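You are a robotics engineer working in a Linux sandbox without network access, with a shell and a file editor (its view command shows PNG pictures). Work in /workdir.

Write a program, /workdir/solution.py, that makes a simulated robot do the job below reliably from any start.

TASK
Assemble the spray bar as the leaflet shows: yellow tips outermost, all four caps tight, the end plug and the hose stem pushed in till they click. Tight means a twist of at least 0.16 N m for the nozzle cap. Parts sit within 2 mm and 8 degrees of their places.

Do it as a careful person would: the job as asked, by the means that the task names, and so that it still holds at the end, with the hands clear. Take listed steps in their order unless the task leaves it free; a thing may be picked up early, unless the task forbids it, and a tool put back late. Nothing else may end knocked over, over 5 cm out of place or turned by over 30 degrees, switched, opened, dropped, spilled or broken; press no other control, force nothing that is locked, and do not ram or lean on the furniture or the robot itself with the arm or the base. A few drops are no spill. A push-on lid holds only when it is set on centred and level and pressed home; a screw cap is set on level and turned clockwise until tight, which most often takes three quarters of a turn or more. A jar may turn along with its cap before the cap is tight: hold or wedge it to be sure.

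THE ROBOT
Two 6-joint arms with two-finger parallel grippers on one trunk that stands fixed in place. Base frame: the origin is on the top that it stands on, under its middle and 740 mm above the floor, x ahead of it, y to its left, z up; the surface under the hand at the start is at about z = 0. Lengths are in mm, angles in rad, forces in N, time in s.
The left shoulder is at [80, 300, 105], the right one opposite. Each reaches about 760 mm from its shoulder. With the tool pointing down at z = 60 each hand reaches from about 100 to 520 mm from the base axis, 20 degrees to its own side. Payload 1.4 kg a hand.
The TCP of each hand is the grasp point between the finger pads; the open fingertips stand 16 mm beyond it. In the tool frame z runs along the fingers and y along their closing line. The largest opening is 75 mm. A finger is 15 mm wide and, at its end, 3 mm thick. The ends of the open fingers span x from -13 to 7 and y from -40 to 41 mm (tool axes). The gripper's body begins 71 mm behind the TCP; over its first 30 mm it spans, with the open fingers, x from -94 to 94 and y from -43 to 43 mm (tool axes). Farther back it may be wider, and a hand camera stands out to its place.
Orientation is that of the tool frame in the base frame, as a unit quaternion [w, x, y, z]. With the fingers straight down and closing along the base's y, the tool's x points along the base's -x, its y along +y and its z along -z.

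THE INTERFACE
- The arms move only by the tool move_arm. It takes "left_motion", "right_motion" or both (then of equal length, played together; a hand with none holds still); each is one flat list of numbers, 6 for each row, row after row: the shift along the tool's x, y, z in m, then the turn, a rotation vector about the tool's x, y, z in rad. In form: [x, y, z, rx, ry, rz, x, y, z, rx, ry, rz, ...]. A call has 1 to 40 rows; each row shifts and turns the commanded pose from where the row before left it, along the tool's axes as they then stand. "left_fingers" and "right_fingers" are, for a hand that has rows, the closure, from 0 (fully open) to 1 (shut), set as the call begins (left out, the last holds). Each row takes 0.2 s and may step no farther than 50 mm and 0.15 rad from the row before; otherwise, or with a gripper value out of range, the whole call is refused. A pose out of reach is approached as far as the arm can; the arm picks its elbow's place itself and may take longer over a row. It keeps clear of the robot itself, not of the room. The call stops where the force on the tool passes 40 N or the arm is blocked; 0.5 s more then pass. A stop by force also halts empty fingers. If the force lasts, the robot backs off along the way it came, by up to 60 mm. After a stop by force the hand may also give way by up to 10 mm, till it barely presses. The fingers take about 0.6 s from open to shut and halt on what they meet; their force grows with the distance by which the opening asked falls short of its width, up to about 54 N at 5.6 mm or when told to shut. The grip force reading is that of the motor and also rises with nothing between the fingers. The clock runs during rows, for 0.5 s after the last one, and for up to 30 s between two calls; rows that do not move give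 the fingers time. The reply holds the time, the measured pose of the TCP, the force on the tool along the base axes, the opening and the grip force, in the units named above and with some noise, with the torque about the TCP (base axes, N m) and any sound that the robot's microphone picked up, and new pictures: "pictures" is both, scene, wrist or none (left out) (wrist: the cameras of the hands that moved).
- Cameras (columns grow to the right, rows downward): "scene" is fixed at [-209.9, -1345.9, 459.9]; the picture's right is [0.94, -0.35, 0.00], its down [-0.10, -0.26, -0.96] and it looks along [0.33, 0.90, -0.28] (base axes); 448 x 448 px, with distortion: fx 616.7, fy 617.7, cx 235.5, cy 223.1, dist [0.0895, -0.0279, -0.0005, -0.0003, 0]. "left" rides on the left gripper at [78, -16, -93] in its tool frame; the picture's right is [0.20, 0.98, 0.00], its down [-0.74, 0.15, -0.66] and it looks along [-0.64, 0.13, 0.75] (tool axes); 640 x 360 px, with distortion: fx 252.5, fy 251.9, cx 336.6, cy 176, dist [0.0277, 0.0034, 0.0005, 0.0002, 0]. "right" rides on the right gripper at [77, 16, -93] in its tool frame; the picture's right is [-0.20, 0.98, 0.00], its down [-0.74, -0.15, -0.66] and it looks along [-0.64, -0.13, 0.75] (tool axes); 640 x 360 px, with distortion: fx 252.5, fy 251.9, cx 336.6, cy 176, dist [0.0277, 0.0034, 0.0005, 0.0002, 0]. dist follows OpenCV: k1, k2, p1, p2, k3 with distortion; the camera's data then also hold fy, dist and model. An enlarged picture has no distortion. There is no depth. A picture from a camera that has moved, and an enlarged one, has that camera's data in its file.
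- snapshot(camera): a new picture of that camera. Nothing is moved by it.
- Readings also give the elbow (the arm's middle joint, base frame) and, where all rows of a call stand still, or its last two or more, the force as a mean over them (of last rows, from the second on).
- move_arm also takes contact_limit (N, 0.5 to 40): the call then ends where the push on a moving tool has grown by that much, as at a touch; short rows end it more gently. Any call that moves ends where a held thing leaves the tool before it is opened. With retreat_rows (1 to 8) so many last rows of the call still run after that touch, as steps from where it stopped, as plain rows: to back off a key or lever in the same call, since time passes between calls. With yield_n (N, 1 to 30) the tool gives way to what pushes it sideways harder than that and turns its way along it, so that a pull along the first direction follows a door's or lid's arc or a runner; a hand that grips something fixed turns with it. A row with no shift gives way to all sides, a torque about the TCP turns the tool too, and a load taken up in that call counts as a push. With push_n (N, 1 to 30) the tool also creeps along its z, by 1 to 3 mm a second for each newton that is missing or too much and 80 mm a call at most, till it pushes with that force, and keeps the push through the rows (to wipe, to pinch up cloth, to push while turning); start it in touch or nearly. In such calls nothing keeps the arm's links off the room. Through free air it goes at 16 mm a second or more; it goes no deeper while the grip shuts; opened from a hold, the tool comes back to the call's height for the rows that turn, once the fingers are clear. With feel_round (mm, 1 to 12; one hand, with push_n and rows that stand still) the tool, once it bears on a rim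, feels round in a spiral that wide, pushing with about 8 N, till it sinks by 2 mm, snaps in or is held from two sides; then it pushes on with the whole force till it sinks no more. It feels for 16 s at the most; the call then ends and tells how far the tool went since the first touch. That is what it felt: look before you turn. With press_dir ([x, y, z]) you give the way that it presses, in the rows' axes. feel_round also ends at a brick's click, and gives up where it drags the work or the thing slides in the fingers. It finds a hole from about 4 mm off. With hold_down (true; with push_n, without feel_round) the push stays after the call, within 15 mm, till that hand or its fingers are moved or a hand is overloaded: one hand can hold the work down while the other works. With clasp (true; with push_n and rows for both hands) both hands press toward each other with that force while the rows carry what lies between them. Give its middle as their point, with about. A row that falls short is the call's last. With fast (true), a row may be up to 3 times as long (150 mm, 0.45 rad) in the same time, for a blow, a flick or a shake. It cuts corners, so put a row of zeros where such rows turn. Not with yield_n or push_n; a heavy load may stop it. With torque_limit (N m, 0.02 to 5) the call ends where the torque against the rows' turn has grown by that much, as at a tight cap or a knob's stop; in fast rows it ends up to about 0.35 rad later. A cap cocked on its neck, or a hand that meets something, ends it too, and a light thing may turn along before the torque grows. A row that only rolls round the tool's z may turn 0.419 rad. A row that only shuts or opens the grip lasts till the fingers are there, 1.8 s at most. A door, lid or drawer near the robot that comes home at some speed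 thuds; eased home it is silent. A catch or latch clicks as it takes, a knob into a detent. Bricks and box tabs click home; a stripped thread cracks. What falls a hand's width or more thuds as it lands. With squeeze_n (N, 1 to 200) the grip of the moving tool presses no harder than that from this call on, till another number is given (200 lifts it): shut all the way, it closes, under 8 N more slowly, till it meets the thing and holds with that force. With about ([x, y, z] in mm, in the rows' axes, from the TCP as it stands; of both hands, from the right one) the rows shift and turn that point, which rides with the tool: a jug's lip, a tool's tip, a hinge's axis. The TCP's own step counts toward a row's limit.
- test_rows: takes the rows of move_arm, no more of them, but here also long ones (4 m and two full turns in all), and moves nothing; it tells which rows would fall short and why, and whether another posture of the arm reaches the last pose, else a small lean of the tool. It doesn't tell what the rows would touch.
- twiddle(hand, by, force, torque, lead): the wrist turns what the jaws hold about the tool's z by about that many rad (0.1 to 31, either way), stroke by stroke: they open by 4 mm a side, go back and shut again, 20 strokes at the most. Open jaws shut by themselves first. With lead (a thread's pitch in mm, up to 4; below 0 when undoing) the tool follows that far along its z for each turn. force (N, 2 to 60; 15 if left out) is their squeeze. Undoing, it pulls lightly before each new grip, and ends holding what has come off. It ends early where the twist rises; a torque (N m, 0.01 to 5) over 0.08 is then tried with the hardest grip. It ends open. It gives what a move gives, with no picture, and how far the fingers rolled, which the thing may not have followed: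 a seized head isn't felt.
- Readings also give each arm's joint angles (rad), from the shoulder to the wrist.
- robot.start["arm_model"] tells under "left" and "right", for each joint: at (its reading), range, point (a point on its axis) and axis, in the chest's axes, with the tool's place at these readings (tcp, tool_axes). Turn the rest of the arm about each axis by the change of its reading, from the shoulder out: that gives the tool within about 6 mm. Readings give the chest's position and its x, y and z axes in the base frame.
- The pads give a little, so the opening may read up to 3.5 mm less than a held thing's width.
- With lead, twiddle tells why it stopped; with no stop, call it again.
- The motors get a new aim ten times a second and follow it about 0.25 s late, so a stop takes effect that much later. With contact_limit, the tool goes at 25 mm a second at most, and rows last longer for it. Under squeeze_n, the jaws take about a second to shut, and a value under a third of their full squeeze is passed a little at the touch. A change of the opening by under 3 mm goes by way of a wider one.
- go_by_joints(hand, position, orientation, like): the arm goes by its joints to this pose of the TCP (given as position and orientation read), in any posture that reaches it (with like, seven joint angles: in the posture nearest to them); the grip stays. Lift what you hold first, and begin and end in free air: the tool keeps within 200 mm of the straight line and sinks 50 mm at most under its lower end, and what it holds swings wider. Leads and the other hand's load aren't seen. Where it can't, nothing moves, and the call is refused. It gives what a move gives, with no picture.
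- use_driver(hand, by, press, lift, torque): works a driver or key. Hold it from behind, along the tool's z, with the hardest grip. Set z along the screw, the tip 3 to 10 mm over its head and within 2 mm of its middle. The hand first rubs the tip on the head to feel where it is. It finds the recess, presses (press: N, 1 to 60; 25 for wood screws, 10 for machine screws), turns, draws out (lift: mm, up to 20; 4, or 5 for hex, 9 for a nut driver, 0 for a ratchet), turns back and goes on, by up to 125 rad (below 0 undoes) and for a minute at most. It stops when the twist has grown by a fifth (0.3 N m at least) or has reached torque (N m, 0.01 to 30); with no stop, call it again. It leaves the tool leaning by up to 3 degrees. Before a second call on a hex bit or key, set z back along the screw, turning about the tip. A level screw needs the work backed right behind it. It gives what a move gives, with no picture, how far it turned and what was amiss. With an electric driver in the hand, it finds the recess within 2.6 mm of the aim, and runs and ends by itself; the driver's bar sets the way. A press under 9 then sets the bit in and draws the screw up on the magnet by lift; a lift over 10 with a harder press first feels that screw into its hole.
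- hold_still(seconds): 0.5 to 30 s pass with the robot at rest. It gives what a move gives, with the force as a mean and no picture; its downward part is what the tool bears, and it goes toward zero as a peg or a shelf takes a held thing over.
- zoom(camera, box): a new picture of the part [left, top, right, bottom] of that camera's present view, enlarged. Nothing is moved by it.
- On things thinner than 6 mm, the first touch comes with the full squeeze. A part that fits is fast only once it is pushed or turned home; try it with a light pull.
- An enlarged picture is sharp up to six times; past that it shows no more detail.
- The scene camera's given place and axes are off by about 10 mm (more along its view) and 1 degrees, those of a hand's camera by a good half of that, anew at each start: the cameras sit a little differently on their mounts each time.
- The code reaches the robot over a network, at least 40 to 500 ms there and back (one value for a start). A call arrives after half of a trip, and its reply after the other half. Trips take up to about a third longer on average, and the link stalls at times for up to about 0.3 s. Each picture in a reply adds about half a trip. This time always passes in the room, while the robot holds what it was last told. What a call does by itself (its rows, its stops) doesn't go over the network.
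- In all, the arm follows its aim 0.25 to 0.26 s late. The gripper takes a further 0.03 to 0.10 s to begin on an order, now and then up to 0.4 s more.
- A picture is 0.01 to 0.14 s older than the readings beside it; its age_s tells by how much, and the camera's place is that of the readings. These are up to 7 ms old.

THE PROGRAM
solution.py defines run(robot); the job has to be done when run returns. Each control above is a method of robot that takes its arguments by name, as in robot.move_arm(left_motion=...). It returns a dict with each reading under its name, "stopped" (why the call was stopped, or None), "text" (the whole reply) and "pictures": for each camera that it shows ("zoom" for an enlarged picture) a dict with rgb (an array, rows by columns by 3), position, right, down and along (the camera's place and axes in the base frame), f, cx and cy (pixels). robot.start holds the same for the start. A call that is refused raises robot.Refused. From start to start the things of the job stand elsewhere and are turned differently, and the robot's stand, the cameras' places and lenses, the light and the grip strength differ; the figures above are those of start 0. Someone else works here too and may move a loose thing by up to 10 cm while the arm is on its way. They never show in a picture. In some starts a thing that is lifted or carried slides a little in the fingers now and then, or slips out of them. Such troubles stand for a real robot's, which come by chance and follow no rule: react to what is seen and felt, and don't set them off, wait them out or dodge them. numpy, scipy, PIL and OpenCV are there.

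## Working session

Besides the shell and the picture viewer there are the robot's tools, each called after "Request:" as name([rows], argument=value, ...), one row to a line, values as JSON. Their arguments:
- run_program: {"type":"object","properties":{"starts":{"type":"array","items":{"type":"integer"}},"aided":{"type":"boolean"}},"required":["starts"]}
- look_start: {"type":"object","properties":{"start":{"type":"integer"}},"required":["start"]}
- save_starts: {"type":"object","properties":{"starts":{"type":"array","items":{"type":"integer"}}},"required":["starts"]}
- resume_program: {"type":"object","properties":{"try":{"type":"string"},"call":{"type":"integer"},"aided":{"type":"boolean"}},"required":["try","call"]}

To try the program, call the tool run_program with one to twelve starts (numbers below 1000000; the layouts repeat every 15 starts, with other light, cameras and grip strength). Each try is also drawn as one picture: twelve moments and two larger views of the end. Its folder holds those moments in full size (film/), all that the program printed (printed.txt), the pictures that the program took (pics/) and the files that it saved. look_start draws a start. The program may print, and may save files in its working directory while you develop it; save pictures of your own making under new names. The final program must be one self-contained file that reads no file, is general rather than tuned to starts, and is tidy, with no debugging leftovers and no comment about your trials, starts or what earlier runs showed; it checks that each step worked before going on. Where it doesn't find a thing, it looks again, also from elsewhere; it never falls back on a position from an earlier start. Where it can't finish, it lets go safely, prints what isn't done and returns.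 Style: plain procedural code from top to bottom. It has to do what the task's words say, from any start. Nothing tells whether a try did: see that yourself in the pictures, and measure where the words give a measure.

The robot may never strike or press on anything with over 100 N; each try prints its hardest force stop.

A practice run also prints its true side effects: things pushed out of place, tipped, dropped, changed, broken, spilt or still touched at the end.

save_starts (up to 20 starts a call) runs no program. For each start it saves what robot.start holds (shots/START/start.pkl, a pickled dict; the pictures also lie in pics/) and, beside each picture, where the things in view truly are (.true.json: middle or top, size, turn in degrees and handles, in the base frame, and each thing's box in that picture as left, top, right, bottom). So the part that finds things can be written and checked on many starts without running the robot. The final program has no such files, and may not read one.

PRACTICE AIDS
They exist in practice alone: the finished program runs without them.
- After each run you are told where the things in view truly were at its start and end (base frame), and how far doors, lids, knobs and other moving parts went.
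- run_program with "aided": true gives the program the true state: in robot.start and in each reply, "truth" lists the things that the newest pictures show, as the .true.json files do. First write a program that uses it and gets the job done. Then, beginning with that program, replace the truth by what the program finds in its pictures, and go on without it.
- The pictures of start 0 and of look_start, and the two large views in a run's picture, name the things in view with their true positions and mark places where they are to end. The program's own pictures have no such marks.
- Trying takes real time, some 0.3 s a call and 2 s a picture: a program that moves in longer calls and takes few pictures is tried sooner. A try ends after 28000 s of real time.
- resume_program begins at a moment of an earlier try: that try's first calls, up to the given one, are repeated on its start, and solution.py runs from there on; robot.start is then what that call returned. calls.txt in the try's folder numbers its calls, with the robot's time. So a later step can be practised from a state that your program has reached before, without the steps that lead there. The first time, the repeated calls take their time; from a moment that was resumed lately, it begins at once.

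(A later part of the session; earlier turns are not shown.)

```bash
cd /workdir; cat src/65_identify.py src/70_plan.py
```

```text
# ---------------------------------------------------------------- a part seen from close by

def pointing(axis):
    """Axes whose z lies along a level axis, with y level too."""
    level = unit(np.cross(UP, axis))
    return np.c_[np.cross(level, unit(axis)), level, unit(axis)]


def silhouette(view, pieces):
    mask = np.zeros(view['size'], np.uint8)
    for piece in pieces:
        cv2.fillConvexPoly(mask, np.int32(np.round(hull_of(view, piece)[1])), 1)
    return mask > view['hidden']


def overlap(a, b):
    return (a & b).sum() / max((a | b).sum(), 1)


def patch_near(view, colour, place, reach):
    """The mask and middle of the patch of that colour which lies nearest to the line of sight to a place."""
    least, most = SPOT[colour][1:]
    blobs = [blob for blob in colour_blobs(view)
             if blob['colour'] == colour and 0.5 * least < blob_size(view, blob, place[2]) < 1.1 * most]
    blob = min(blobs, key=lambda b: norm(on_level(view, b['pixel'], place[2]) - place), default=None)
    if blob is None or norm(on_level(view, blob['pixel'], place[2]) - place) > reach:
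        return None, None
    mask = cv2.fillPoly(np.zeros(view['size'], np.uint8), [blob['contour']], 1) > view['hidden']
    return (mask, np.argwhere(mask).mean(0)[::-1]) if mask.any() else (None, None)


def mesh_evidence(view, position, axes):
    """The share of a filter's grey body that shows detail, which the bare table doesn't."""
    grey = cv2.GaussianBlur(view['rgb'].mean(2), (0, 0), 1.2)
    detail = np.hypot(*np.gradient(grey)) > 0.004
    body, ring = (silhouette(view, placed([piece], position, axes)) for piece in SHAPE['filter'])
    body &= ~ndimage.binary_dilation(ring, iterations=8)
    return detail[body].sum() / (body.sum() + 50)


def orifice_fits(view, colour, position, axes):
    """Whether the dark orifice of a tip shows if its end faces the camera, and only then."""
    end = position + LENGTH['tip'] * axes[:, 2]
    facing = unit(view['place'] - end) @ axes[:, 2]
    middle, ring = (sample(tint(view, colour), project(view, end + round_piece((radius, 0), sides=8) @ axes.T))
                    for radius in (0.5, 2.5))
    return abs(facing) < 0.4 or (facing > 0) == (middle.min() < 0.5 * np.median(ring))


def coloured_pose(view, colour, place, hiding):
    """The pose of the coloured part near that place, standing or lying, or None."""
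    mask, pixel = patch_near(view, colour, place, 35.)
    if mask is None:
        return None
    kind, shape, guesses, fits = KIND[colour], layers_of(colour)[0][0], [], []
    for axes in [axes for tilt in RESTING_TILTS[kind] for axes in attitudes_at(tilt, 16)]:
        middle = axes @ np.vstack(shape).mean(0)
        level = middle[2] - lowest_point(kind, axes)
        position = on_level(view, pixel, level) - middle
        for _ in range(3):
            drawn = cv2.moments(np.uint8(silhouette(view, placed(shape, position, axes))))
            if drawn['m00']:
                centre = np.array([drawn['m10'], drawn['m01']]) / drawn['m00']
                position = position + on_level(view, pixel, level) - on_level(view, centre, level)
        guesses.append((overlap(mask, silhouette(view, placed(shape, position, axes))), position, axes))
    for _, position, axes in sorted(guesses, key=lambda guess: -guess[0])[:7]:
        loose = (0.005, 0.005, 0.001) if abs(axes[2, 2]) > 0.9 else (0.3, 0.02, 0.03)
        fit = fit_shape(view, layers_of(colour), position, axes, 5., loose, 3., hiding)
        fit['score'] = (fit['match'] + 2 * overlap(mask, silhouette(view, placed(shape, fit['position'], fit['axes'])))
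                        - 0.01 * abs(fit['position'][2] - position[2]))
        if kind == 'filter':
            fit['score'] += 0.5 * mesh_evidence(view, fit['position'], fit['axes'])
        if kind == 'tip':
            fit['score'] += 0.4 * orifice_fits(view, colour, fit['position'], fit['axes'])
        fits.append(fit)
    return max(fits, key=lambda fit: fit['score'], default=None)


def with_wings(view, position, axes, hiding):
    """A cap's axes, turned about z till its wings lie where the picture shows them."""
    body, dark = placed(SHAPE['cap'][:1], position, axes), tint(view, 'black')
    step = 0.8 * view['f'][0] / norm(position - view['place'])

    def contrast(turned):
        points, normals = outline(view, SHAPE['cap'][1:], position, turned, body + hiding, 3.)
        pixels = project(view, points @ turned.T + position)
        return np.clip(sample(dark, pixels - step * normals) - sample(dark, pixels + step * normals) - 0.06, -0.1, 0.1).sum()

    return max((axes @ rot_z(angle) for angle in np.arange(-HALF, HALF, 0.045)), key=contrast)


def cap_spots(view, place, hiding):
    """The three spots near a place where the outlines of a cap best meet sharp edges."""
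    step = 0.8 * view['f'][0] / norm(place - view['place'])
    covered = cv2.dilate(np.uint8(silhouette(view, hiding)) | view['hidden'], np.ones((int(5 * step),) * 2))
    spots, score = table_grid(place, (20, 20), 1., 0), 0.
    for shape in (SHAPE['cap'][:1], CAP_HOLE):
        points, normals = outline(dict(view, hidden=0 * covered), shape, place, np.eye(3))
        pixels = project(view, spots[:, :, None] + points)
        inner, outer = (sample(tint(view, 'black'), pixels + side * step * normals) for side in (-1, 1))
        fall = np.abs(inner - outer) if shape is CAP_HOLE else inner - outer
        free = in_picture(view, pixels) & (sample(covered, pixels) == 0)
        score += (np.clip(fall - 0.02, -0.03, 0.08) * free).sum(2) / max(len(points), 1)
    peaks = score == ndimage.maximum_filter(score, 7)
    return spots[peaks][np.argsort(-score[peaks])[:3]]


def cap_pose(view, place, hiding):
    """The pose of the cap near that place."""
    body = [(shape[:1], *rest) for shape, *rest in layers_of('black')]
    fits = [fit_shape(view, body, spot, np.eye(3), 4., 0.005, 2.5, hiding) for spot in cap_spots(view, place * [1, 1, 0], hiding)]
    fit = max(fits, key=lambda fit: fit['match'] * fit['seen'])
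    axes = with_wings(view, fit['position'], fit['axes'], hiding)
    return fit_shape(view, layers_of('black'), fit['position'], axes, 2., (0.005, 0.005, 0.03), 1.5, hiding)


def own_fingers(job, view):
    hand = view['hand']
    return placed(finger_shape(job['reply'][hand + '_width']), *true_hand(hand, job['errors'][hand], view['q']))


def examine(job, hand, part):
    """Find how the part lies; tell whether it was there."""
    place = middle_of(part)
    view = view_past(job, hand, place + (LENGTH[part['kind']] / 2 + 6) * np.vstack([np.eye(3), -np.eye(3)]), 16., place, part)
    fingers = own_fingers(job, view)
    fit = cap_pose(view, place, fingers) if part['kind'] == 'cap' else coloured_pose(view, part['colour'], place, fingers)
    show(view, 'examine', fit and [(layers_of(part['colour']), fit)])  # DEV
    note(' examined', fit and (fit['position'], fit['axes'][:, 2], round(fit['match'], 2)), truth_near(job, place))  # DEV
    if fit is None or fit['match'] < (0.62 if part['kind'] == 'cap' else 0.55):
        return False
    part.update(position=fit['position'], axes=fit['axes'], known=True)
    return True


def refit(job, hand, part, shift_sd=3.):
    """Measure again a part whose pose is nearly known; tell whether it was there."""
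    layers = layers_of(part['colour'])
    if part['place'] is not None:
        shape, colour, _, high = layers[0]
        layers = [(shape, colour, {'tip': 5, 'plug': 13, 'stem': 13}.get(part['kind'], 0), high)]
    view = view_past(job, hand, np.vstack(placed(SHAPE[part['kind']], part['position'], part['axes'])), 6., middle_of(part), part)
    loose = (0.004, 0.004, 0.15 if part['kind'] == 'cap' else 0.02)
    for reach in (3.5, 7.):
        fit = fit_shape(view, layers, part['position'], part['axes'], shift_sd, loose, reach, own_fingers(job, view))
        if fit['match'] > 0.55:
            part.update(position=fit['position'], axes=fit['axes'])
            break
    show(view, 'refit', [(layers, fit)])  # DEV
    return fit['match'] > 0.55


# ---------------------------------------------------------------- planning a grip
# A grip is the pose of the tool in the part's frame: a spin about the part's axis and a lean about the closing line.
# A goal is the pose that a part is to take, the way out of it, and how far along that way the part enters.

# Where along the part the fingers hold it, its width there, and how far toward its leading end they may reach.
HOLD = {'filter': (26., 17.5, 23.), 'ring': (26., 17.5, -9.), 'tip': (15., 12., 11.), 'flange': (7.4, 17.5, -9.),
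        'cap': (13., 30., 6.), 'plug': (24., 23., 16.), 'stem': (24., 23., 16.)}
FINGER_END = np.array([(5.4, 0, 16), (-6.3, 0, 16)])
SPINS = np.arange(24) * np.pi / 12
USUAL_LEAN = 0.15
BETWEEN_ARMS = np.array([200., 0., 0.])


def hold_of(part, lean):
    """Fingers that lean far hold a filter right across its ring, a tip by its flange; this only serves to move it."""
    if part['kind'] == 'filter' and abs(lean) > 0.6:
        return 'ring'
    return 'flange' if part['kind'] == 'tip' and not -0.75 < lean < 1.6 else part['kind']


def tool_on(part, spin, lean, floor=1.5):
    """The pose of the tool that holds the part where it now is, the fingertips at least floor mm over the table."""
    along, width, limit = HOLD[hold_of(part, lean)]
    axes = tool_axes(spin, lean)
    position = along * UP - axes @ [0., 0., 11.]
    position += UP * max(0., limit - (FINGER_END @ axes.T + position)[:, 2].min())
    position, axes = part['position'] + part['axes'] @ position, part['axes'] @ axes
    corners = np.vstack([FINGER_END + [0, side * (width / 2 + 6), 0] for side in (-1, 1)])
    return position + UP * max(0., ground_under(part) + floor - (corners @ axes.T + position)[:, 2].min()), axes


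def in_hand_for(part, spin, lean):
    return relative(tool_on(part, spin, lean), (part['position'], part['axes'] @ rot_z(spin)))


def wing_angle(part, spin):
    """How far a grip is turned from the one that has a cap's wings midway between the fingers."""
    return abs(wrap(spin, np.pi)) if part['kind'] == 'cap' and part['known'] else 0.


def opening_for(part, spin, lean):
    return max(HOLD[hold_of(part, lean)][1], 42 * np.sin(wing_angle(part, spin) + 0.1)) + 12.


def grip_cost(part, spin, lean):
    """What speaks against a grip in itself: a cap's wings in the way, or a hold with the very fingertips."""
    position, axes = in_hand_for(part, spin, lean)
    depth = 16 - (position + HOLD[hold_of(part, lean)][0] * axes[:, 2])[2]
    wings = np.interp(wing_angle(part, spin), (0, 0.55, 0.8, 1.3, HALF), (0, 0.55, 6, 6, 4))
    return wings + 0.6 * max(0., 4 - depth) ** 2 * (not is_upright(part))


def clears_body(job, hand, path):
    """Whether the robot's body and its other arm leave this arm room along these joint angles."""
    rows = rows_along(hand, path[:-1:len(path) // 35 + 1] + path[-1:])
    return 'would meet' not in job['robot'].test_rows(**{hand + '_motion': rows.ravel().tolist()})['text']


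def is_allowed(job, hand, position, axes):
    """Whether the hand may take a pose; close to the robot's body only the robot can tell."""
    if position[0] > 125 and norm((position - arm_foot(hand))[:2]) > 190:
        return True
    park(job, OTHER[hand])
    q = joints_for(job, hand, position, axes)
    if clears_body(job, hand, way_to(job, hand, q, 0.)):
        return True
    job['refused'][hand].append(q)
    return False


def column_cost(job, solids, hand, poses, balls, least):
    """What speaks against taking the tool through these poses; infinite if it is out of reach or too tight."""
    if (balls[:, :3] @ poses[0][1][2] + poses[0][0][2] - 1.36 * balls[:, 3]).min() < -3:
        return np.inf
    path, gap, above_table = [], np.inf, [column[1:] for column in solids]
    for position, axes in poses:
        path.append(joints_for(job, hand, position, axes, 0.035))
        if path[-1] is None:
            return np.inf
    if any(np.abs(path[0] - q).max() < 0.08 for q in job['refused'][hand]):
        return np.inf
    for q in path:
        gap = min(gap, arm_clearance(job, above_table, hand, q, balls))
        if gap < least:
            return np.inf
    room_left = min(np.minimum(q - JOINT_LOW, JOINT_HIGH - q).min() for q in path)
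    return 4 * np.exp(-gap / 3) + np.exp(-gap / 12) + np.exp(-room_left / 0.06) + 2 * np.exp(-path[0][2] / 0.4)


def misses_near(job, point):
    return [axes for place, axes in job['misses'] if norm((place - point)[:2]) < 25]


def sight_cost(job, solids, hand, pose, point):
    """What speaks against looking at a point from this pose: things in the way, and failures from there before."""
    camera = pose[0] + pose[1] @ CAMERA_PLACE[hand]
    line = point + np.outer(np.arange(14, 110, 6), unit(camera - point))
    failures = sum(np.exp(-norm(turn_vector(axes.T @ pose[1])) / 0.5) for axes in misses_near(job, point))
    gap = distances(solids, line).min()
    return 2 * max(0., 1 - gap / 7) + 1.5 * max(0., -gap) + 3 * failures


def best_pick(job, solids, hand, part, lean, least):
    """The cost and spin of the best grip with that lean."""
    options = []
    for spin in SPINS:
        axes = part['axes'] @ tool_axes(spin, lean)
        if axes[2, 2] > -0.6 or abs(axes[2, 1]) > 0.52:
            continue
        position = tool_on(part, spin, lean)[0] - min(0., ground_under(part)) * UP
        column = [(position + rise * UP, axes) for rise in (0, 12, 25, 45)]
        cost = column_cost(job, solids, hand, column, hand_balls(hand, opening_for(part, spin, lean)), least)
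        if cost < np.inf:
            cost += 3 * abs(axes[2, 1]) + grip_cost(part, spin, lean)
            cost += sight_cost(job, solids, hand, (position + 15 * UP, axes), middle_of(part) + 4 * UP)
            options.append((cost, spin, column[0]))
    return next((option[:2] for option in sorted(options) if is_allowed(job, hand, *option[2])), (np.inf, 0.))


def setting_poses(goal, in_hand, spin):
    """The tool's poses from just short of the part's seat back to where it waits before going in."""
    return [holding_at(in_hand, goal['position'] + back * goal['out'], goal['axes'] @ rot_z(spin))
            for back in (2, goal['entry'] + 5, goal['entry'] + 18)]


def best_setting(job, solids, hand, kind, goal, in_hand, least):
    """The cost and spin of the best way to set a held part at its goal.

    It is hard to line up a part that the camera sees end-on, or whose goal shows only between narrow fingers."""
    balls, best = hand_balls(hand, HOLD[kind][1] + 8), (np.inf, 0.)
    for spin in SPINS:
        poses = setting_poses(goal, in_hand, spin)
        roll = abs(poses[0][1][2, 1])
        if poses[0][1][2, 2] > -0.25 or roll > 0.52 or 2 * roll > best[0]:
            continue
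        cost = 2 * roll + column_cost(job, solids, hand, poses, balls, least)
        if cost < best[0]:
            cost += sight_cost(job, solids, hand, poses[1], goal['position'] + (goal['entry'] + 4) * goal['out'])
            best = min(best, (cost, spin))
    end_on = np.exp(-(angle_between(CAMERA_PLACE[hand] - in_hand[0], in_hand[1][:, 2]) / 0.33) ** 2)
    narrow = HOLD[kind][1] < 20 and in_hand[1][0, 2] > 0.55
    return best[0] + (10 * end_on + 7 * narrow) * (goal['place'] is not None), best[1]


def leans_for(part):
    """The leans worth trying, each with its cost, the cheapest first."""
    if is_upright(part):
        return [(3 * abs(lean - USUAL_LEAN), lean) for lean in (USUAL_LEAN, 0.3, 0., 0.45, -0.2, 0.6)]
    tilt = angle_between(part['axes'][:, 2], UP)
    return sorted((2 * abs(lean - USUAL_LEAN), wrap(lean + side * tilt)) for side in (-1, 1)
                  for lean in (USUAL_LEAN, 0.35, 0.55, 0.7, 0.8, -0.1, -0.3, -0.45, -0.58))


def plan_move(job, part, goals, least):
    """The cheapest way for one hand to take the part to one of the goals."""
    solids, best = room(job, part), dict(cost=np.inf)
    for lean_cost, lean in leans_for(part):
        for hand in SIDE:
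            if lean_cost + 1 >= best['cost'] or hold_of(part, lean) == 'flange':
                continue
            cost, spin = best_pick(job, solids, hand, part, lean, least)
            for goal in goals:
                total = lean_cost + cost + norm(goal['position'] - part['position']) / 200
                if total + 0.5 < best['cost']:
                    total += best_setting(job, solids, hand, part['kind'], goal, in_hand_for(part, spin, lean), least)[0]
                    best = min(best, dict(cost=total, hand=hand, spin=spin, lean=lean, goal=goal), key=lambda p: p['cost'])
    return best


def table_goals(job, part, tilt, near):
    """Poses at this tilt on free parts of the table, those nearest to a point first."""
    spots = np.array([(x, y, 12.) for x in range(130, 460, 40) for y in range(-420, 421, 40)])
    gaps = distances([column[1:] for column in room(job, part)], spots).min(0)
    chosen = []
    for spot in sorted(spots[gaps > 42], key=lambda spot: norm(spot - near)):
        if all(norm(spot - other) > 60 for other in chosen):
            chosen.append(spot)
            for axes in attitudes_at(tilt, 12):
                position = (spot - axes[:, 2] * LENGTH[part['kind']] / 2) * [1, 1, 0] - lowest_point(part['kind'], axes) * UP
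                yield dict(place=None, position=position, axes=axes, out=UP, entry=10.)


def halfway(part, goal):
    """A point between a part, its goal and where both arms reach best."""
    return (part['position'] + goal['position'] + BETWEEN_ARMS) / 3


def plan_relay(job, part, goals, least):
    """The cheapest way to lay the part where a second grip takes it to a goal, or else nearer to both arms."""
    solids, kind = room(job, part), part['kind']
    rests = min(RESTING_TILTS[kind], key=lambda tilt: abs(np.cos(tilt) - part['axes'][2, 2]))
    tilt = min(rests, 2.)
    model = dict(part, position=-lowest_point(kind, rot_y(tilt)) * UP, axes=rot_y(tilt), known=False)
    firsts, seconds = [], []
    for hand in SIDE:
        picks = [(best_pick(job, solids, hand, part, lean, least), cost, lean) for cost, lean in leans_for(part)]
        picks = sorted((cost + pick[0], hand, pick[1], lean) for pick, cost, lean in picks if pick[0] < np.inf)
        firsts += picks if rests > tilt else picks[:2]
        grips = [(cost, lean, in_hand_for(dict(model, axes=np.eye(3)), 0., lean))
                 for cost, lean in leans_for(model) if hold_of(part, lean) != 'flange']
        seconds += sorted((cost + min(best_setting(job, solids, hand, kind, goal, in_hand, least)[0] for goal in goals), hand, lean)
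                          for cost, lean, in_hand in grips)[:4]
    best, found = dict(cost=np.inf), 0
    for goal in table_goals(job, part, tilt, halfway(part, goals[0])):
        there = dict(model, position=goal['position'], axes=goal['axes'])
        onward = min([cost + best_pick(job, solids, hand, there, lean, least)[0] for cost, hand, lean in seconds if cost < np.inf]
                     + [30 + norm(goal['position'] - BETWEEN_ARMS) / 30])
        for cost, hand, spin, lean in firsts:
            if cost + onward < best['cost']:
                cost += onward + best_setting(job, solids, hand, kind, goal, in_hand_for(part, spin, lean), least)[0]
                best = min(best, dict(cost=cost, hand=hand, spin=spin, lean=lean, goal=goal), key=lambda p: p['cost'])
        found += best['cost'] < 30
        if found > (60 if tilt else 5):
            break
    return best


def plan_for(job, part, goals):
    """The plan for a part: straight to a goal where that is easy, else by way of the table; None if there is none."""
    if part['kind'] == 'filter' and not is_upright(part):
        # Held from the side, it would skid off its socket: stand it up first.
        goals = list(itertools.islice(table_goals(job, part, 0., halfway(part, goals[0])), 6)) or goals
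    best = dict(cost=np.inf)
    for least in (2., 0., -2.):
        best = min(best, plan_move(job, part, goals, least), key=lambda plan: plan['cost'])
        if best['cost'] > 11 and part['known']:
            best = min(best, plan_relay(job, part, goals, least), key=lambda plan: plan['cost'])
        if best['cost'] < 11:
            break
    return best if best['cost'] < np.inf else None


def viewpoint(job, part):
    """The hand and pose from which the part is best seen."""
    solids, options = room(job), []
    for hand, spin, lean, back in itertools.product(SIDE, SPINS, (USUAL_LEAN, 0.5, 0.85), (0., 50.)):
        axes = tool_axes(spin, lean)
        pose = middle_of(part) + axes @ [back, 0., -58. - back], axes
        cost = back / 25 + 2 * lean + column_cost(job, solids, hand, [pose], hand_balls(hand, 50.), 6.)
        if cost < np.inf:
            options.append((cost + sight_cost(job, solids, hand, pose, middle_of(part) + 4 * UP), hand, pose))
    options.sort(key=lambda option: option[0])
    return next(((hand, pose) for _, hand, pose in options if is_allowed(job, hand, *pose)), None)
```

```bash
cd /workdir; cat src/75_handle.py src/90_main.py
```

```text
# ---------------------------------------------------------------- moving one hand

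def fingers_to(hand, opening):
    return {hand + '_fingers': float(np.clip(1 - opening / 75, 0, 1))}


def set_fingers(job, hand, opening, **options):
    move(job, **{hand + '_motion': [0.] * 18}, **fingers_to(hand, opening), **options)


def line_to(job, hand, position, axes, step):
    """Joint angles along the straight line from the hand's pose to this one, as far as it is in reach."""
    start, start_axes = hand_pose(job, hand)
    swing = turn_vector(axes @ start_axes.T)
    shares = np.linspace(0, 1, int(max(norm(position - start) / step, norm(swing) / 0.1)) + 2)[1:]
    path = [joints_for(job, hand, start + share * (position - start), turn(share * swing) @ start_axes, -0.15)
            for share in shares]
    return [joints_now(job, hand), *itertools.takewhile(lambda q: q is not None, path)]


def shift_by(job, hand, shift, step=6.):
    position, axes = hand_pose(job, hand)
    return play(job, {hand: line_to(job, hand, position + shift, axes, step)})


def run_up(job, hand, position, axes, way):
    """Joint angles that end at the pose with every joint moving as it will along way: no slack is left to take up."""
    goal, behind = (joints_for(job, hand, position - back * way, axes, -0.1) for back in (0, 8))
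    if goal is None or behind is None:
        return None
    travel = np.where(goal - behind < -0.001, -1, 1) * np.maximum(np.abs(goal - behind), 0.013)
    return [goal - share * travel for share in (1, 1, 0.6, 0.3, 0.1, 0)]


def approach(job, hand, position, axes, way):
    """Go to a pose close by."""
    tail = run_up(job, hand, position, axes, way)
    if tail:
        play(job, {hand: sweep(hand, joints_now(job, hand), tail[0]) + tail[1:]})


def is_at(job, hand, q):
    return np.abs(joints_now(job, hand) - q).max() < 0.1


def park(job, hand):
    """Take a hand out of the other one's way; a move that ends early, at a joint's end, is taken up again."""
    for _ in range(3):
        if not is_at(job, hand, sided(hand, PARKED)):
            play(job, {hand: way_to(job, hand, sided(hand, PARKED), job['reply'][hand + '_width'])})


def travel(job, hand, position, axes, way, opening=None, onward=0.):
    """Go to a pose from anywhere, provided that the hand can then go onward along way; tell whether it got there."""
    park(job, OTHER[hand])
    tail, last = run_up(job, hand, position, axes, way), joints_for(job, hand, position + onward * way, axes, -0.1)
    if tail is None or last is None:
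        return False
    for _ in range(3):
        path = way_to(job, hand, tail[0], max(job['reply'][hand + '_width'], opening or 0)) + tail[1:]
        if clears_body(job, hand, path + [last]):
            play(job, {hand: path}, **(fingers_to(hand, opening) if opening else {}))
            if is_at(job, hand, tail[-1]):
                return True
        elif is_at(job, hand, sided(hand, PARKED)):
            break
        else:
            park(job, hand)
    note('REFUSED', position, last)  # DEV
    job['refused'][hand].append(last)
    return False


# ---------------------------------------------------------------- taking and letting go

RISE = 25.    # how far the hand rises from a part that it has let go


def is_holding(job, hand):
    part = job['held'][hand]
    return part is not None and HOLD[part['kind']][1] - 7 < job['reply'][hand + '_width'] < HOLD[part['kind']][1] + 14


def note_miss(job, hand, point):
    job['misses'].append((point, hand_pose(job, hand)[1]))
    note('MISS')  # DEV


def close_on(job, hand, part, squeeze):
    """Grip the part and note how it sits in the hand; tell whether the fingers met it."""
    set_fingers(job, hand, 0, squeeze_n=squeeze)
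    position, axes = relative(hand_pose(job, hand), (part['position'], part['axes']))
    if part['kind'] in ('filter', 'tip'):
        axes = axes @ rot_z(np.arctan2(-axes[1, 0], axes[1, 1]))
    part['in hand'] = position - [0, position[1] + HOLD[part['kind']][0] * axes[1, 2], 0], axes
    job['held'][hand] = part
    note('  gripped', job['reply'][hand + '_width'], job['reply'][hand + '_finger_force'], part['in hand'][0] + HOLD[part['kind']][0] * axes[:, 2])  # DEV
    return is_holding(job, hand)


def let_go(job, hand, rise=RISE):
    part = job['held'][hand]
    set_fingers(job, hand, max(job['reply'][hand + '_width'], HOLD[part['kind']][1]) + 12)
    job['held'][hand] = None
    shift_by(job, hand, rise * UP)


def take(job, part, plan):
    """From above the part: line up, go down, grip and lift. Tells whether the part is in the hand."""
    hand, grip = plan['hand'], (plan['spin'], plan['lean'], -0.5)
    position, axes = tool_on(part, *grip)
    top = np.vstack(placed(SHAPE[part['kind']], part['position'], part['axes']))[:, 2].max()
    rise = max(6., top + 4 - (FINGER_END @ axes.T + position)[:, 2].min()) * UP
    for tries_left in range(4, -1, -1):
        position, axes = tool_on(part, *grip)
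        approach(job, hand, position + rise, axes, -UP)
        if not refit(job, hand, part):
            return False
        miss = tool_on(part, *grip)[0] - hand_pose(job, hand)[0]
        note('  pick miss', miss + rise)  # DEV
        if norm(miss[:2]) < (1.3 if tries_left > 1 else 2.5):
            break
    else:
        return False
    for _ in range(2):
        shift_by(job, hand, miss * UP, 3.)
        if not refit(job, hand, part):
            shift_by(job, hand, rise + 15 * UP)
            return False
        miss = tool_on(part, *grip)[0] - hand_pose(job, hand)[0]
        note('  at grip', miss)  # DEV
        if miss[2] > -1.5:
            break
    if close_on(job, hand, part, 30):
        shift_by(job, hand, 45 * UP)
    if not is_holding(job, hand):
        let_go(job, hand)
    return is_holding(job, hand)


def measure_held(job, view, part):
    """Measure how the part sits between the fingers, where it may have slid; tell whether it was made out."""
    hand, layers = view['hand'], layers_of(part['colour'])
    errors, fingers = job['errors'][hand], finger_shape(job['reply'][hand + '_width'])
    own = dict(view, place=CAMERA_PLACE[hand] + errors[MOUNT], axes=turn(errors[MOUNT_TURN]) @ camera_axes(hand))
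    (position, axes), along = part['in hand'], HOLD[part['kind']][0]
    fit = fit_shape(own, layers, position, axes, (1.5, 1., 1.5), (0.015, 0.02, 0.1), 3.5, fingers)
    if fit['match'] < 0.7:
        best = 1.15 * fit['match'] * fit['seen']
        for x, z, tilt in itertools.product((0, -6, 6), (0, -6, 6), (0, -0.3, 0.3)):
            turned = rot_y(tilt) @ axes
            slid = position + along * (axes[:, 2] - turned[:, 2]) + [x, 0, z]
            trial = fit_shape(own, layers, slid, turned, (4., 1., 4.), (0.03, 0.15, 0.2), 5., fingers)
            middle = trial['position'] + along * trial['axes'][:, 2]
            merit = trial['match'] * trial['seen'] * np.exp(-norm(middle - position - along * axes[:, 2]) / 40)
            if merit > best and -16 < middle[0] < 11 and -8 < middle[2] < 22:
                fit, best = trial, merit
    show(own, 'held', [(layers, fit)], fingers)  # DEV
    note('  held', fit['position'] - position, np.degrees(turn_vector(axes.T @ fit['axes'])), round(fit['match'], 2), round(fit['seen']))  # DEV
    if fit['match'] > 0.5:
        part['in hand'] = fit['position'], fit['axes']
    return fit['match'] > 0.5


def held_pose(job, hand, q=None):
    position, axes = true_hand(hand, job['errors'][hand], joints_now(job, hand) if q is None else q)
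    offset, attitude = job['held'][hand]['in hand']
    return position + axes @ offset, axes @ attitude


def carry(job, hand, goal):
    """Take the held part to where it waits before going in; tell whether it got there."""
    part = job['held'][hand]
    for least in (1., 1., 1., -2., -2.):
        cost, spin = best_setting(job, room(job, part), hand, part['kind'], goal, part['in hand'], least)
        waiting = setting_poses(goal, part['in hand'], spin)[2]
        if cost < np.inf and travel(job, hand, *waiting, -goal['out'], onward=goal['entry'] + 16):
            return is_holding(job, hand)
    return False


def lay_down(job, hand, goal):
    """Lower the held part onto the table under it and let go; one that is to stand is not pressed, lest it topple."""
    part = job['held'][hand]
    position, axes = hand_pose(job, hand)
    own, own_axes = held_pose(job, hand)
    swing = turn(np.cross(own_axes[:, 2], goal['axes'][:, 2]))
    approach(job, hand, goal['position'] + 8 * UP + swing @ (position - own), swing @ axes, -UP)
    own, own_axes = held_pose(job, hand)
    shift_by(job, hand, -(own[2] + lowest_point(part['kind'], own_axes) + (0 if is_upright(goal) else 2)) * UP, 2.5)
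    part['position'], part['axes'] = held_pose(job, hand)
    let_go(job, hand, 40.)
    note('laid down', part['position'], part['axes'][:, 2])  # DEV


def put_aside(job, hand):
    """Lay the held part on the nearest free spot that the hand can reach, in whichever way it can rest."""
    part, here = job['held'][hand], hand_pose(job, hand)[0]
    for tilt in RESTING_TILTS[part['kind']]:
        for goal in table_goals(job, part, tilt, here):
            if best_setting(job, room(job, part), hand, part['kind'], goal, part['in hand'], 4.)[0] < 6:
                if carry(job, hand, goal):
                    lay_down(job, hand, goal)
                return


# ---------------------------------------------------------------- the job
# The leaflet's steps in their order: the colour of the parts and the places that take them.

STEPS = (('green', (0, 1, 2, 3)), ('yellow', (0, 3)), ('red', (1, 2)), ('black', (0, 1, 2, 3)),
         ('orange', ('orange',)), ('blue', ('blue',)))


def open_places(job, colour, places):
    filled = [part['place'] for part in job['parts'] if part['colour'] == colour]
    return [place for place in places if place not in filled]


def loose_parts(job, colour):
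    return [part for part in job['parts'] if part['colour'] == colour and part['place'] is None]


def lose_track(job):
    """Empty the hands and take them away, so that the loose parts are searched for anew."""
    note('LOST', job['reply']['stopped'])  # DEV
    for hand in SIDE:
        if job['held'][hand]:
            let_go(job, hand)
        park(job, hand)
    job['lost'] = True


def look_closer(job, part):
    """Go and see how a part lies."""
    found = viewpoint(job, part)
    if found is None:
        job['misses'].append((middle_of(part), np.eye(3)))
        return lose_track(job)
    hand, pose = found
    if travel(job, hand, *pose, -UP, 50.) and not examine(job, hand, part):
        note_miss(job, hand, middle_of(part))
        lose_track(job)


def fetch(job, part, plan):
    """Pick the part up as planned, if it still lies as was thought; tell whether it is in the hand."""
    hand, thought = plan['hand'], dict(part)
    position, axes = tool_on(part, plan['spin'], plan['lean'])
    if not travel(job, hand, position + 40 * UP, axes, -UP, opening_for(part, plan['spin'], plan['lean']), 42.):
        return False
    if not examine(job, hand, part):
        note_miss(job, hand, middle_of(part))
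        lose_track(job)
        return False
    if part['kind'] == 'cap' and part['axes'][:, 0] @ thought['axes'][:, 0] < 0:
        part['axes'] = part['axes'] @ rot_z(np.pi)
    change = norm(turn_vector(thought['axes'].T @ part['axes']))
    if change > 0.2 or norm(middle_of(part) - middle_of(thought)) > 9 or (part['kind'] == 'cap' and not thought['known']):
        return False
    if not take(job, part, plan):
        note_miss(job, hand, middle_of(part))
        return False
    return True


def set_aside(job, hand, goal):
    """Get rid of a part that didn't get to its goal."""
    if is_holding(job, hand):
        note_miss(job, hand, goal['position'])
        shift_by(job, hand, 15 * goal['out'])
        put_aside(job, hand)
    if job['held'][hand]:
        lose_track(job)


def deliver(job, hand, part, goal):
    """Take the held part to its goal and see that it is well in place there."""
    for _ in range(3):
        if not carry(job, hand, goal) or (goal['place'] is not None and not insert(job, hand, goal)):
            break
        if goal['place'] is None:
            return lay_down(job, hand, goal)
        axes = held_pose(job, hand)[1]
        part.update(position=goal['position'], axes=turn(np.cross(axes[:, 2], goal['out'])) @ axes, place=goal['place'])
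        if part['kind'] == 'cap':
            part['faulty'] = not screw_down(job, hand, part)
            return
        let_go(job, hand)
        seen = seen_at_seat(job, hand, part, goal)
        near = (part['position'] - goal['position']) @ goal['out'] < 3.5 and norm(part['position'] - goal['position']) < 7
        if near and (job['clicked'] if goal['place'] in PORT_PLACES else seen):
            return
        note('NOT SEATED')  # DEV
        part['place'] = None
        if not seen or not take_back(job, hand, part, goal):
            return lose_track(job)
    set_aside(job, hand, goal)


def fill(job, colour, places):
    """Fit a part of that colour at each of the places; tell whether all are filled."""
    for _ in range(5 * len(places) + 15):
        free = open_places(job, colour, places)
        if not free:
            break
        if job['lost'] or not loose_parts(job, colour):
            search(job)
        loose = loose_parts(job, colour)
        if not loose:
            break
        part = max(loose, key=lambda p: abs(p['position'][1] - job['bar'][0][1]) - 200 * len(misses_near(job, middle_of(p))) + 900 * p['known'])
        t = time.process_time()  # DEV
        plan = (part['known'] or is_upright(part)) and plan_for(job, part, [goal_for(job, KIND[colour], place) for place in free])
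        note('PLAN', colour, part['position'], part['axes'][:, 2], plan and (round(plan['cost'], 1), plan['hand'], round(plan['spin'], 2), round(plan['lean'], 2), plan['goal']['place'], plan['goal']['position']), round(time.process_time() - t, 1))  # DEV
        if not plan:
            if part['known']:
                job['misses'].append((middle_of(part), np.eye(3)))
            look_closer(job, part)
        elif fetch(job, part, plan):
            deliver(job, plan['hand'], part, plan['goal'])
    return not open_places(job, colour, places) and not any(part.get('faulty') for part in job['parts'])


def new_job(robot):
    start = robot.start
    return dict(robot=robot, reply=start, rounds=0, lens={}, marks=[], parts=[], misses=[], bar=None, lost=False, clicked=False,
                held={hand: None for hand in SIDE}, refused={hand: [] for hand in SIDE},
                mount={hand: relative(read_pose(start, hand), given_pose(start['pictures'][hand])) for hand in SIDE},
                errors={hand: np.zeros(len(ERROR_SD)) for hand in SIDE},
                prior={hand: (np.zeros(len(ERROR_SD)), ERROR_SD.copy()) for hand in SIDE})


def assemble(job):
    if not map_station(job):
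        return
    for colour, places in STEPS:
        if not fill(job, colour, places):
            break
    for hand in SIDE:
        park(job, hand)


def report(job):
    undone = [f'{colour} {KIND[colour]} at {place}' for colour, places in STEPS for place in open_places(job, colour, places)]
    undone += [f"{part['kind']} at {part['place']} is not sure to be home" for part in job['parts'] if part.get('faulty')]
    print('Not done: ' + '; '.join(undone) if undone else 'The spray bar is assembled.')


def run(robot):
    job = new_job(robot)
    try:
        assemble(job)
    except robot.Refused as refusal:
        print('The robot refused a move:', refusal)
        for hand in SIDE:
            set_aside(job, hand, dict(position=hand_pose(job, hand)[0], out=UP))
    report(job)
```

```bash
cd /workdir; cat src/80_fitting.py
```

```text
# ---------------------------------------------------------------- fitting a part to the bar

PORT_DEPTH = 12.1     # how deep a plug or stem sits once it has clicked
CAP_TWIST = 0.4       # N m; well above the 0.16 that counts as tight
LEAST_TURN = 3.3 * np.pi    # a cap takes two turns; one that resists much earlier is not down
STIFFNESS = np.array([80., 80., 80., 10., 10., 10.])    # of the joints, N m per rad
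WIDE = 58.            # an opening that clears the wings of a cap


def goal_for(job, kind, place):
    """The seat of a part; mouth is how far above the seat the socket or port ends, match how well it was seen so far."""
    origin, axes = job['bar']
    mouth, entry = {'filter': (22., 22.), 'tip': (-2., 6.), 'cap': (2.5, 25.5)}.get(kind, (PORT_DEPTH, PORT_DEPTH))
    if place in PORT_PLACES:
        out = axes @ [0, np.sign(PORT_PLACES[place][1]), 0]
        position, attitude = origin + axes @ PORT_PLACES[place] - mouth * out, pointing(out)
    else:
        out, position, attitude = UP, origin + axes @ SOCKET_PLACES[place] - mouth * UP, np.eye(3)
    return dict(kind=kind, place=place, position=position, mapped=position, axes=attitude, out=out, mouth=mouth,
                entry=entry, match=0.)


def seat_layers(goal, facing):
    """The outlines that mark a seat, in its own frame; facing is the cosine of the angle that it is seen from.

    From the side, a port's ring is partly behind its own pipe and a socket's thread looks slimmer."""
    mouth = goal['mouth']
    if goal['place'] in PORT_PLACES:
        pipe = [([(PORT_PIPE if facing < -0.04 else PORT_NOSE) + mouth * UP], 'brass', 1, 0)]
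        return [([PORT + mouth * UP], goal['place'], 0, mouth + 1)] + (pipe if facing < 0.6 else [])
    crest, shaded = (11.78, -1.) if facing > 0.35 else (11.6, 0.5)
    thread = round_piece((10.9, 0), (11.42, -0.5), (crest, -1.8), (crest, -9.5))
    layers = [([thread + mouth * UP, SOCKET_NECK + mouth * UP], 'brass', mouth - 15, mouth + 1)]
    if goal['kind'] != 'filter':
        layers.append(([FILTER_RING + (mouth - 22) * UP], 'green', mouth + shaded, mouth + 9))
    if goal['kind'] == 'cap':
        colour = 'yellow' if goal['place'] in (0, 3) else 'red'
        layers.append(([piece + (mouth + 2) * UP for piece in SHAPE['tip'][1:]], colour, mouth + 7, mouth + 24))
    return layers


def look_at_both(job, hand, goal):
    """One picture of the held part and its goal: the view, the part's pose and what hides the goal; or None."""
    part = job['held'][hand]
    target = placed([shape[0] for shape, *_ in seat_layers(goal, 1.)], goal['position'], goal['axes'])
    view = view_past(job, hand, np.vstack(placed(SHAPE[part['kind']], *held_pose(job, hand)) + target), 6.,
                     goal['position'] + goal['entry'] * goal['out'], part)
    if not measure_held(job, view, part):
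        return None
    pose = held_pose(job, hand, view['q'])
    return view, pose, placed(SHAPE[part['kind']], *pose) + own_fingers(job, view)


def fit_seat(view, goal, position, shift_sd, reach, hiding):
    layers = seat_layers(goal, unit(view['place'] - position - goal['mouth'] * goal['out']) @ goal['out'])
    fit = fit_shape(view, layers, position, goal['axes'], shift_sd, 0.001, reach, hiding)
    fit['layers'] = layers  # DEV
    return fit


def is_clear(fit):
    return fit['match'] > 0.6 and fit['seen'] > 12


def update_seat(view, goal, hiding):
    """Measure where the seat is; until it has been seen well, it is also sought round about."""
    fits = [fit_seat(view, goal, goal['position'], 2., 4., hiding)]
    if goal['match'] < 0.8:
        for offset in itertools.product((-8, -4, 0, 4, 8), repeat=2):
            fits.append(fit_seat(view, goal, goal['position'] + view['axes'][:, :2] @ offset, 2., 3., hiding))
    fit = max(fits, key=lambda fit: fit['match'] * fit['seen'] * (norm(fit['position'] - goal['mapped']) < 14))
    show(view, 'goal', [(fit['layers'], fit)], hiding)  # DEV
    note('  goal', fit['position'], round(fit['match'], 2), round(fit['seen']), len(fits))  # DEV
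    if is_clear(fit) and norm(fit['position'] - goal['mapped']) < 14:
        goal.update(position=fit['position'], match=max(fit['match'], goal['match']))


def line_up(job, hand, goal, aim):
    """Bring the held part onto the goal's axis, or aim mm off it toward the camera, just before it enters.

    Returns how far it then is from its seat, or None if that fails."""
    out, wait = goal['out'], goal['entry'] + 5
    for tries_left in range(5, -1, -1):
        seen = is_holding(job, hand) and look_at_both(job, hand, goal)
        if not seen:
            return None
        view, pose, hiding = seen
        update_seat(view, goal, hiding)
        if not goal['match'] and tries_left < 5:
            return None
        target = goal['position'] + aim * unit(np.cross(out, np.cross(view['place'] - goal['position'], out)))
        distance = (pose[0] - target) @ out
        aside, askew = pose[0] - target - distance * out, np.cross(pose[1][:, 2], out)
        note('  aside', aside, 'gap', round(distance - goal['entry'], 1), 'askew', round(np.degrees(norm(askew)), 1))  # DEV
        slack = 1. if tries_left > 2 else 1.8
        if goal['match'] and norm(aside) < 0.8 * slack and norm(askew) < 0.03 * slack and distance < wait + 4 * slack:
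            return distance
        position, axes = hand_pose(job, hand)
        ahead = target + (wait if goal['match'] else wait + 6) * out
        approach(job, hand, ahead + turn(askew) @ (position - pose[0]), turn(askew) @ axes, -out)
    return None


def draw_back(job, hand, start, out):
    """Draw the held part out until the hand is level with where it started."""
    for _ in range(3):
        short = (start - hand_pose(job, hand)[0]) @ out
        if short > 1 and is_holding(job, hand):
            shift_by(job, hand, (short + 4) * out, 3.)


def set_in(job, hand, goal, distance):
    """Lower the lined-up part into its socket; if it sticks or skids aside, lift it again. Tells whether it is down."""
    start, left = hand_pose(job, hand)[0], distance
    for _ in range(4):
        shift_by(job, hand, -(left + 2) * UP, 2.5)
        moved = hand_pose(job, hand)[0] - start
        before, left, skidded = left, distance + moved[2], norm(moved[:2]) > 8
        note('  set in', round(left, 1), moved, job['reply'][hand + '_force'])  # DEV
        if skidded or job['reply']['stopped'] or not 1.2 < left < min(goal['entry'] - 2, before - 0.7):
            break
    if skidded or left > 3:
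        draw_back(job, hand, start, UP)
        return False
    return is_holding(job, hand)


def push(job, hand, aim, start, way, force):
    """Push the held part along the line from the pose start with that force; returns the joints' new aim.

    Merely aiming farther on would bend the soft wrist and cock the part, so each joint leads by its own give."""
    position = start[0] + way * ((hand_pose(job, hand)[0] - start[0]) @ way)
    q = joints_for(job, hand, position, start[1], -0.2)
    if q is None:
        return aim
    (points, lines, _), (tcp, axes) = joint_lines(hand, q), forward(hand, q)
    torque = np.cross(lines, tcp + axes @ job['held'][hand]['in hand'][0] - points) @ way * force / 1000
    lead = np.clip(q + torque / STIFFNESS, JOINT_LOW + 0.02, JOINT_HIGH - 0.02)
    reply = play(job, {hand: sweep(hand, aim, lead, 4)})
    note('  press', force, hand_pose(job, hand)[0] - start[0], np.degrees(turn_vector(hand_pose(job, hand)[1] @ start[1].T)), job['reply'][hand + '_force'])  # DEV
    return joints_now(job, hand) if reply['stopped'] else lead


def port_gap(job, hand, goal):
    """How far the held plug or stem still stands out from its seat; only the port's ring can show that it is home."""
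    seen = look_at_both(job, hand, goal)
    if seen:
        view, pose, hiding = seen
        fit = fit_seat(view, goal, pose[0] - goal['out'], 0.3 + 3 * np.abs(goal['out']), 3., hiding)
        show(view, 'goal', [(fit['layers'], fit)], hiding)  # DEV
        note('  port gap', pose[0] - fit['position'], round(fit['match'], 2), round(fit['seen']), pose[0] - goal['position'])  # DEV
        if is_clear(fit):
            return (pose[0] - fit['position']) @ goal['out']
    return max(1., (held_pose(job, hand)[0] - goal['position']) @ goal['out'])


def click_in(job, hand, goal, distance):
    """Push the lined-up plug or stem in till it clicks; if it doesn't, draw it out again. Tells whether it clicked."""
    out, start, job['clicked'] = goal['out'], hand_pose(job, hand), False
    path = line_to(job, hand, start[0] - (distance - 1) * out, start[1], 2.5)
    play(job, {hand: path})
    aim = path[-1]
    for force in (4, 7, 10, 13, 17, 22):
        if job['clicked'] or not is_holding(job, hand):
            break
        aim = push(job, hand, aim, start, -out, force)
        if not job['clicked'] and force > 10:
            gap = port_gap(job, hand, goal)
            job['clicked'] = gap < 0.6
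            if gap > 7:
                break
    play(job, {hand: sweep(hand, aim, joints_now(job, hand), 5)})
    note('  eased', hand_pose(job, hand)[0] - start[0], np.degrees(turn_vector(hand_pose(job, hand)[1] @ start[1].T)), job['reply'][hand + '_force'])  # DEV
    if not job['clicked']:
        draw_back(job, hand, start[0], out)
    return job['clicked'] and is_holding(job, hand)


def insert(job, hand, goal):
    """Bring the held part into its seat, with new tries a little to either side; tell whether it is in."""
    for aim in (0., 1.3, -1.3):
        distance = line_up(job, hand, goal, aim)
        if distance is None:
            return False
        if (click_in if goal['place'] in PORT_PLACES else set_in)(job, hand, goal, distance):
            return True
    return False


def seen_at_seat(job, hand, part, goal):
    """Measure where the part stays once it is let go, if need be from elsewhere; tell whether it was seen."""
    found = refit(job, hand, part, 0.5 + 2.5 * np.abs(goal['out']))
    if not found:
        note_miss(job, hand, middle_of(part))
        start, elsewhere = hand_pose(job, hand), viewpoint(job, part)
        if elsewhere and travel(job, elsewhere[0], *elsewhere[1], -UP, 50.):
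            found = refit(job, elsewhere[0], part)
            travel(job, hand, *start, -UP, HOLD[part['kind']][1] + 12)
    note('  seated', found, part['position'] - goal['position'], truth_near(job, middle_of(part)))  # DEV
    return found


def take_back(job, hand, part, goal):
    """Grip the part that was just let go and draw it out of its seat again; tell whether it is in the hand."""
    position, axes = holding_at(part['in hand'], part['position'], part['axes'])
    approach(job, hand, position + RISE * UP, axes, -UP)
    shift_by(job, hand, position - hand_pose(job, hand)[0], 3.)
    if close_on(job, hand, part, 30):
        shift_by(job, hand, (goal['entry'] + 10) * goal['out'], 3.)
    return is_holding(job, hand)


# ---------------------------------------------------------------- screwing a cap down

def outward(hand, point):
    """The heading from an arm's foot to a point: the middle of the range that the hand can turn through there."""
    return np.arctan2(*(point - arm_foot(hand))[1::-1])


def heading_of(hand, point, axes):
    """The heading of a tool, counted from outward."""
    return wrap(np.arctan2(-axes[0, 1], axes[1, 1]) - outward(hand, point))


def turn_round(job, hand, cap, pose, heading, opening, **options):
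    """Turn the hand, which is to have this pose, about the cap's axis to a heading or as far as there is room."""
    centre, solids, balls = cap['position'], room(job, cap), hand_balls(hand, opening)
    angle = heading - heading_of(hand, centre, pose[1])
    path = [joints_now(job, hand)]
    for a in np.linspace(0, angle, int(abs(angle) / 0.12) + 2)[1:]:
        q = joints_for(job, hand, centre + rot_z(a) @ (pose[0] - centre), rot_z(a) @ pose[1], 0.05)
        if q is None or arm_clearance(job, solids, hand, q, balls) < -2:
            break
        path += sweep(hand, path[-1], q)[1:]
    return play(job, {hand: path}, **options) if len(path) > 1 else job['reply']


def stroke(job, hand, cap):
    """Turn the held cap clockwise as far as the wrist goes, and open; tell whether the cap resisted."""
    position, axes = hand_pose(job, hand)
    first, resisted = heading_of(hand, cap['position'], axes), False
    if first > 0.1 - HALF:
        reply = turn_round(job, hand, cap, (position - UP, axes), -HALF, HOLD['cap'][1], torque_limit=CAP_TWIST)
        resisted = 'torque' in (reply['stopped'] or '')
    turned = first - heading_of(hand, cap['position'], hand_pose(job, hand)[1])
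    cap.update(axes=rot_z(-turned) @ cap['axes'], turned=cap['turned'] + turned)
    note('  stroke', round(np.degrees(turned)), resisted, job['reply'][hand + '_moment'], job['reply'][hand + '_force'], job['reply'][hand + '_width'], job['reply']['stopped'])  # DEV
    set_fingers(job, hand, WIDE)
    job['held'][hand] = None
    return resisted


def round_cap(cap, hand, heading):
    """The pose of the tool round a cap on its socket."""
    return tool_on(dict(cap, axes=np.eye(3)), outward(hand, cap['position']) + heading, USUAL_LEAN)


def swing_to(job, hand, cap, heading):
    """Turn the open hand round the cap to a heading."""
    now = heading_of(hand, cap['position'], hand_pose(job, hand)[1])
    turn_round(job, hand, cap, round_cap(cap, hand, now), heading, WIDE)


def grip_again(job, hand, cap):
    """Swing back and grip the cap between its wings; tell whether it is held."""
    wings = np.arctan2(cap['axes'][1, 0], cap['axes'][0, 0]) - outward(hand, cap['position'])
    heading = wrap(wings - 0.3, np.pi) + 0.3
    swing_to(job, hand, cap, heading)
    for tries_left in range(2, -1, -1):
        refit(job, hand, cap)
        wings = np.arctan2(cap['axes'][1, 0], cap['axes'][0, 0]) - outward(hand, cap['position'])
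        position, axes = round_cap(cap, hand, heading + wrap(wings - heading, np.pi) / 2)
        miss = position - hand_pose(job, hand)[0]
        note('  regrip', cap['position'], miss, round(np.degrees(wrap(wings - heading, np.pi))))  # DEV
        if not tries_left or norm(miss) < 2.5:
            break
        play(job, {hand: line_to(job, hand, position, axes, 3.)})
    return close_on(job, hand, cap, 200)


def reach_round(job, hand, cap):
    """Bring an open hand round the cap on its socket; tell whether it got there."""
    position, axes = round_cap(cap, hand, 0.)
    if not travel(job, hand, position + 32 * UP, axes, -UP, WIDE):
        return False
    refit(job, hand, cap)
    play(job, {hand: line_to(job, hand, *round_cap(cap, hand, 0.), 4.)})
    return True


def tighten(job, hand, cap):
    """Turn the cap stroke by stroke until it is down and resists, then leave it; tell whether it does."""
    tight = False
    for _ in range(9):
        if grip_again(job, hand, cap):
            tight = stroke(job, hand, cap) and cap['turned'] > LEAST_TURN
        else:
            set_fingers(job, hand, WIDE)
            job['held'][hand] = None
        if tight:
            break
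    swing_to(job, hand, cap, 0.)
    shift_by(job, hand, 38 * UP)
    refit(job, hand, cap)
    note('  cap done', tight, round(np.degrees(cap['turned'])), cap['position'], truth_near(job, middle_of(cap)))  # DEV
    return tight


def screw_down(job, hand, cap):
    """Screw down the cap that was just set on, best with the nearer hand held upright; tell whether it is tight."""
    nearer, cap['turned'] = 'left' if cap['position'][1] > 0 else 'right', 0.
    stroke(job, hand, cap)
    if hand == nearer and abs(hand_pose(job, hand)[1][2, 2]) > 0.93:
        if tighten(job, hand, cap):
            return True
    else:
        shift_by(job, hand, 38 * UP)
    return any(reach_round(job, other, cap) and tighten(job, other, cap) for other in (nearer, OTHER[nearer]))
```

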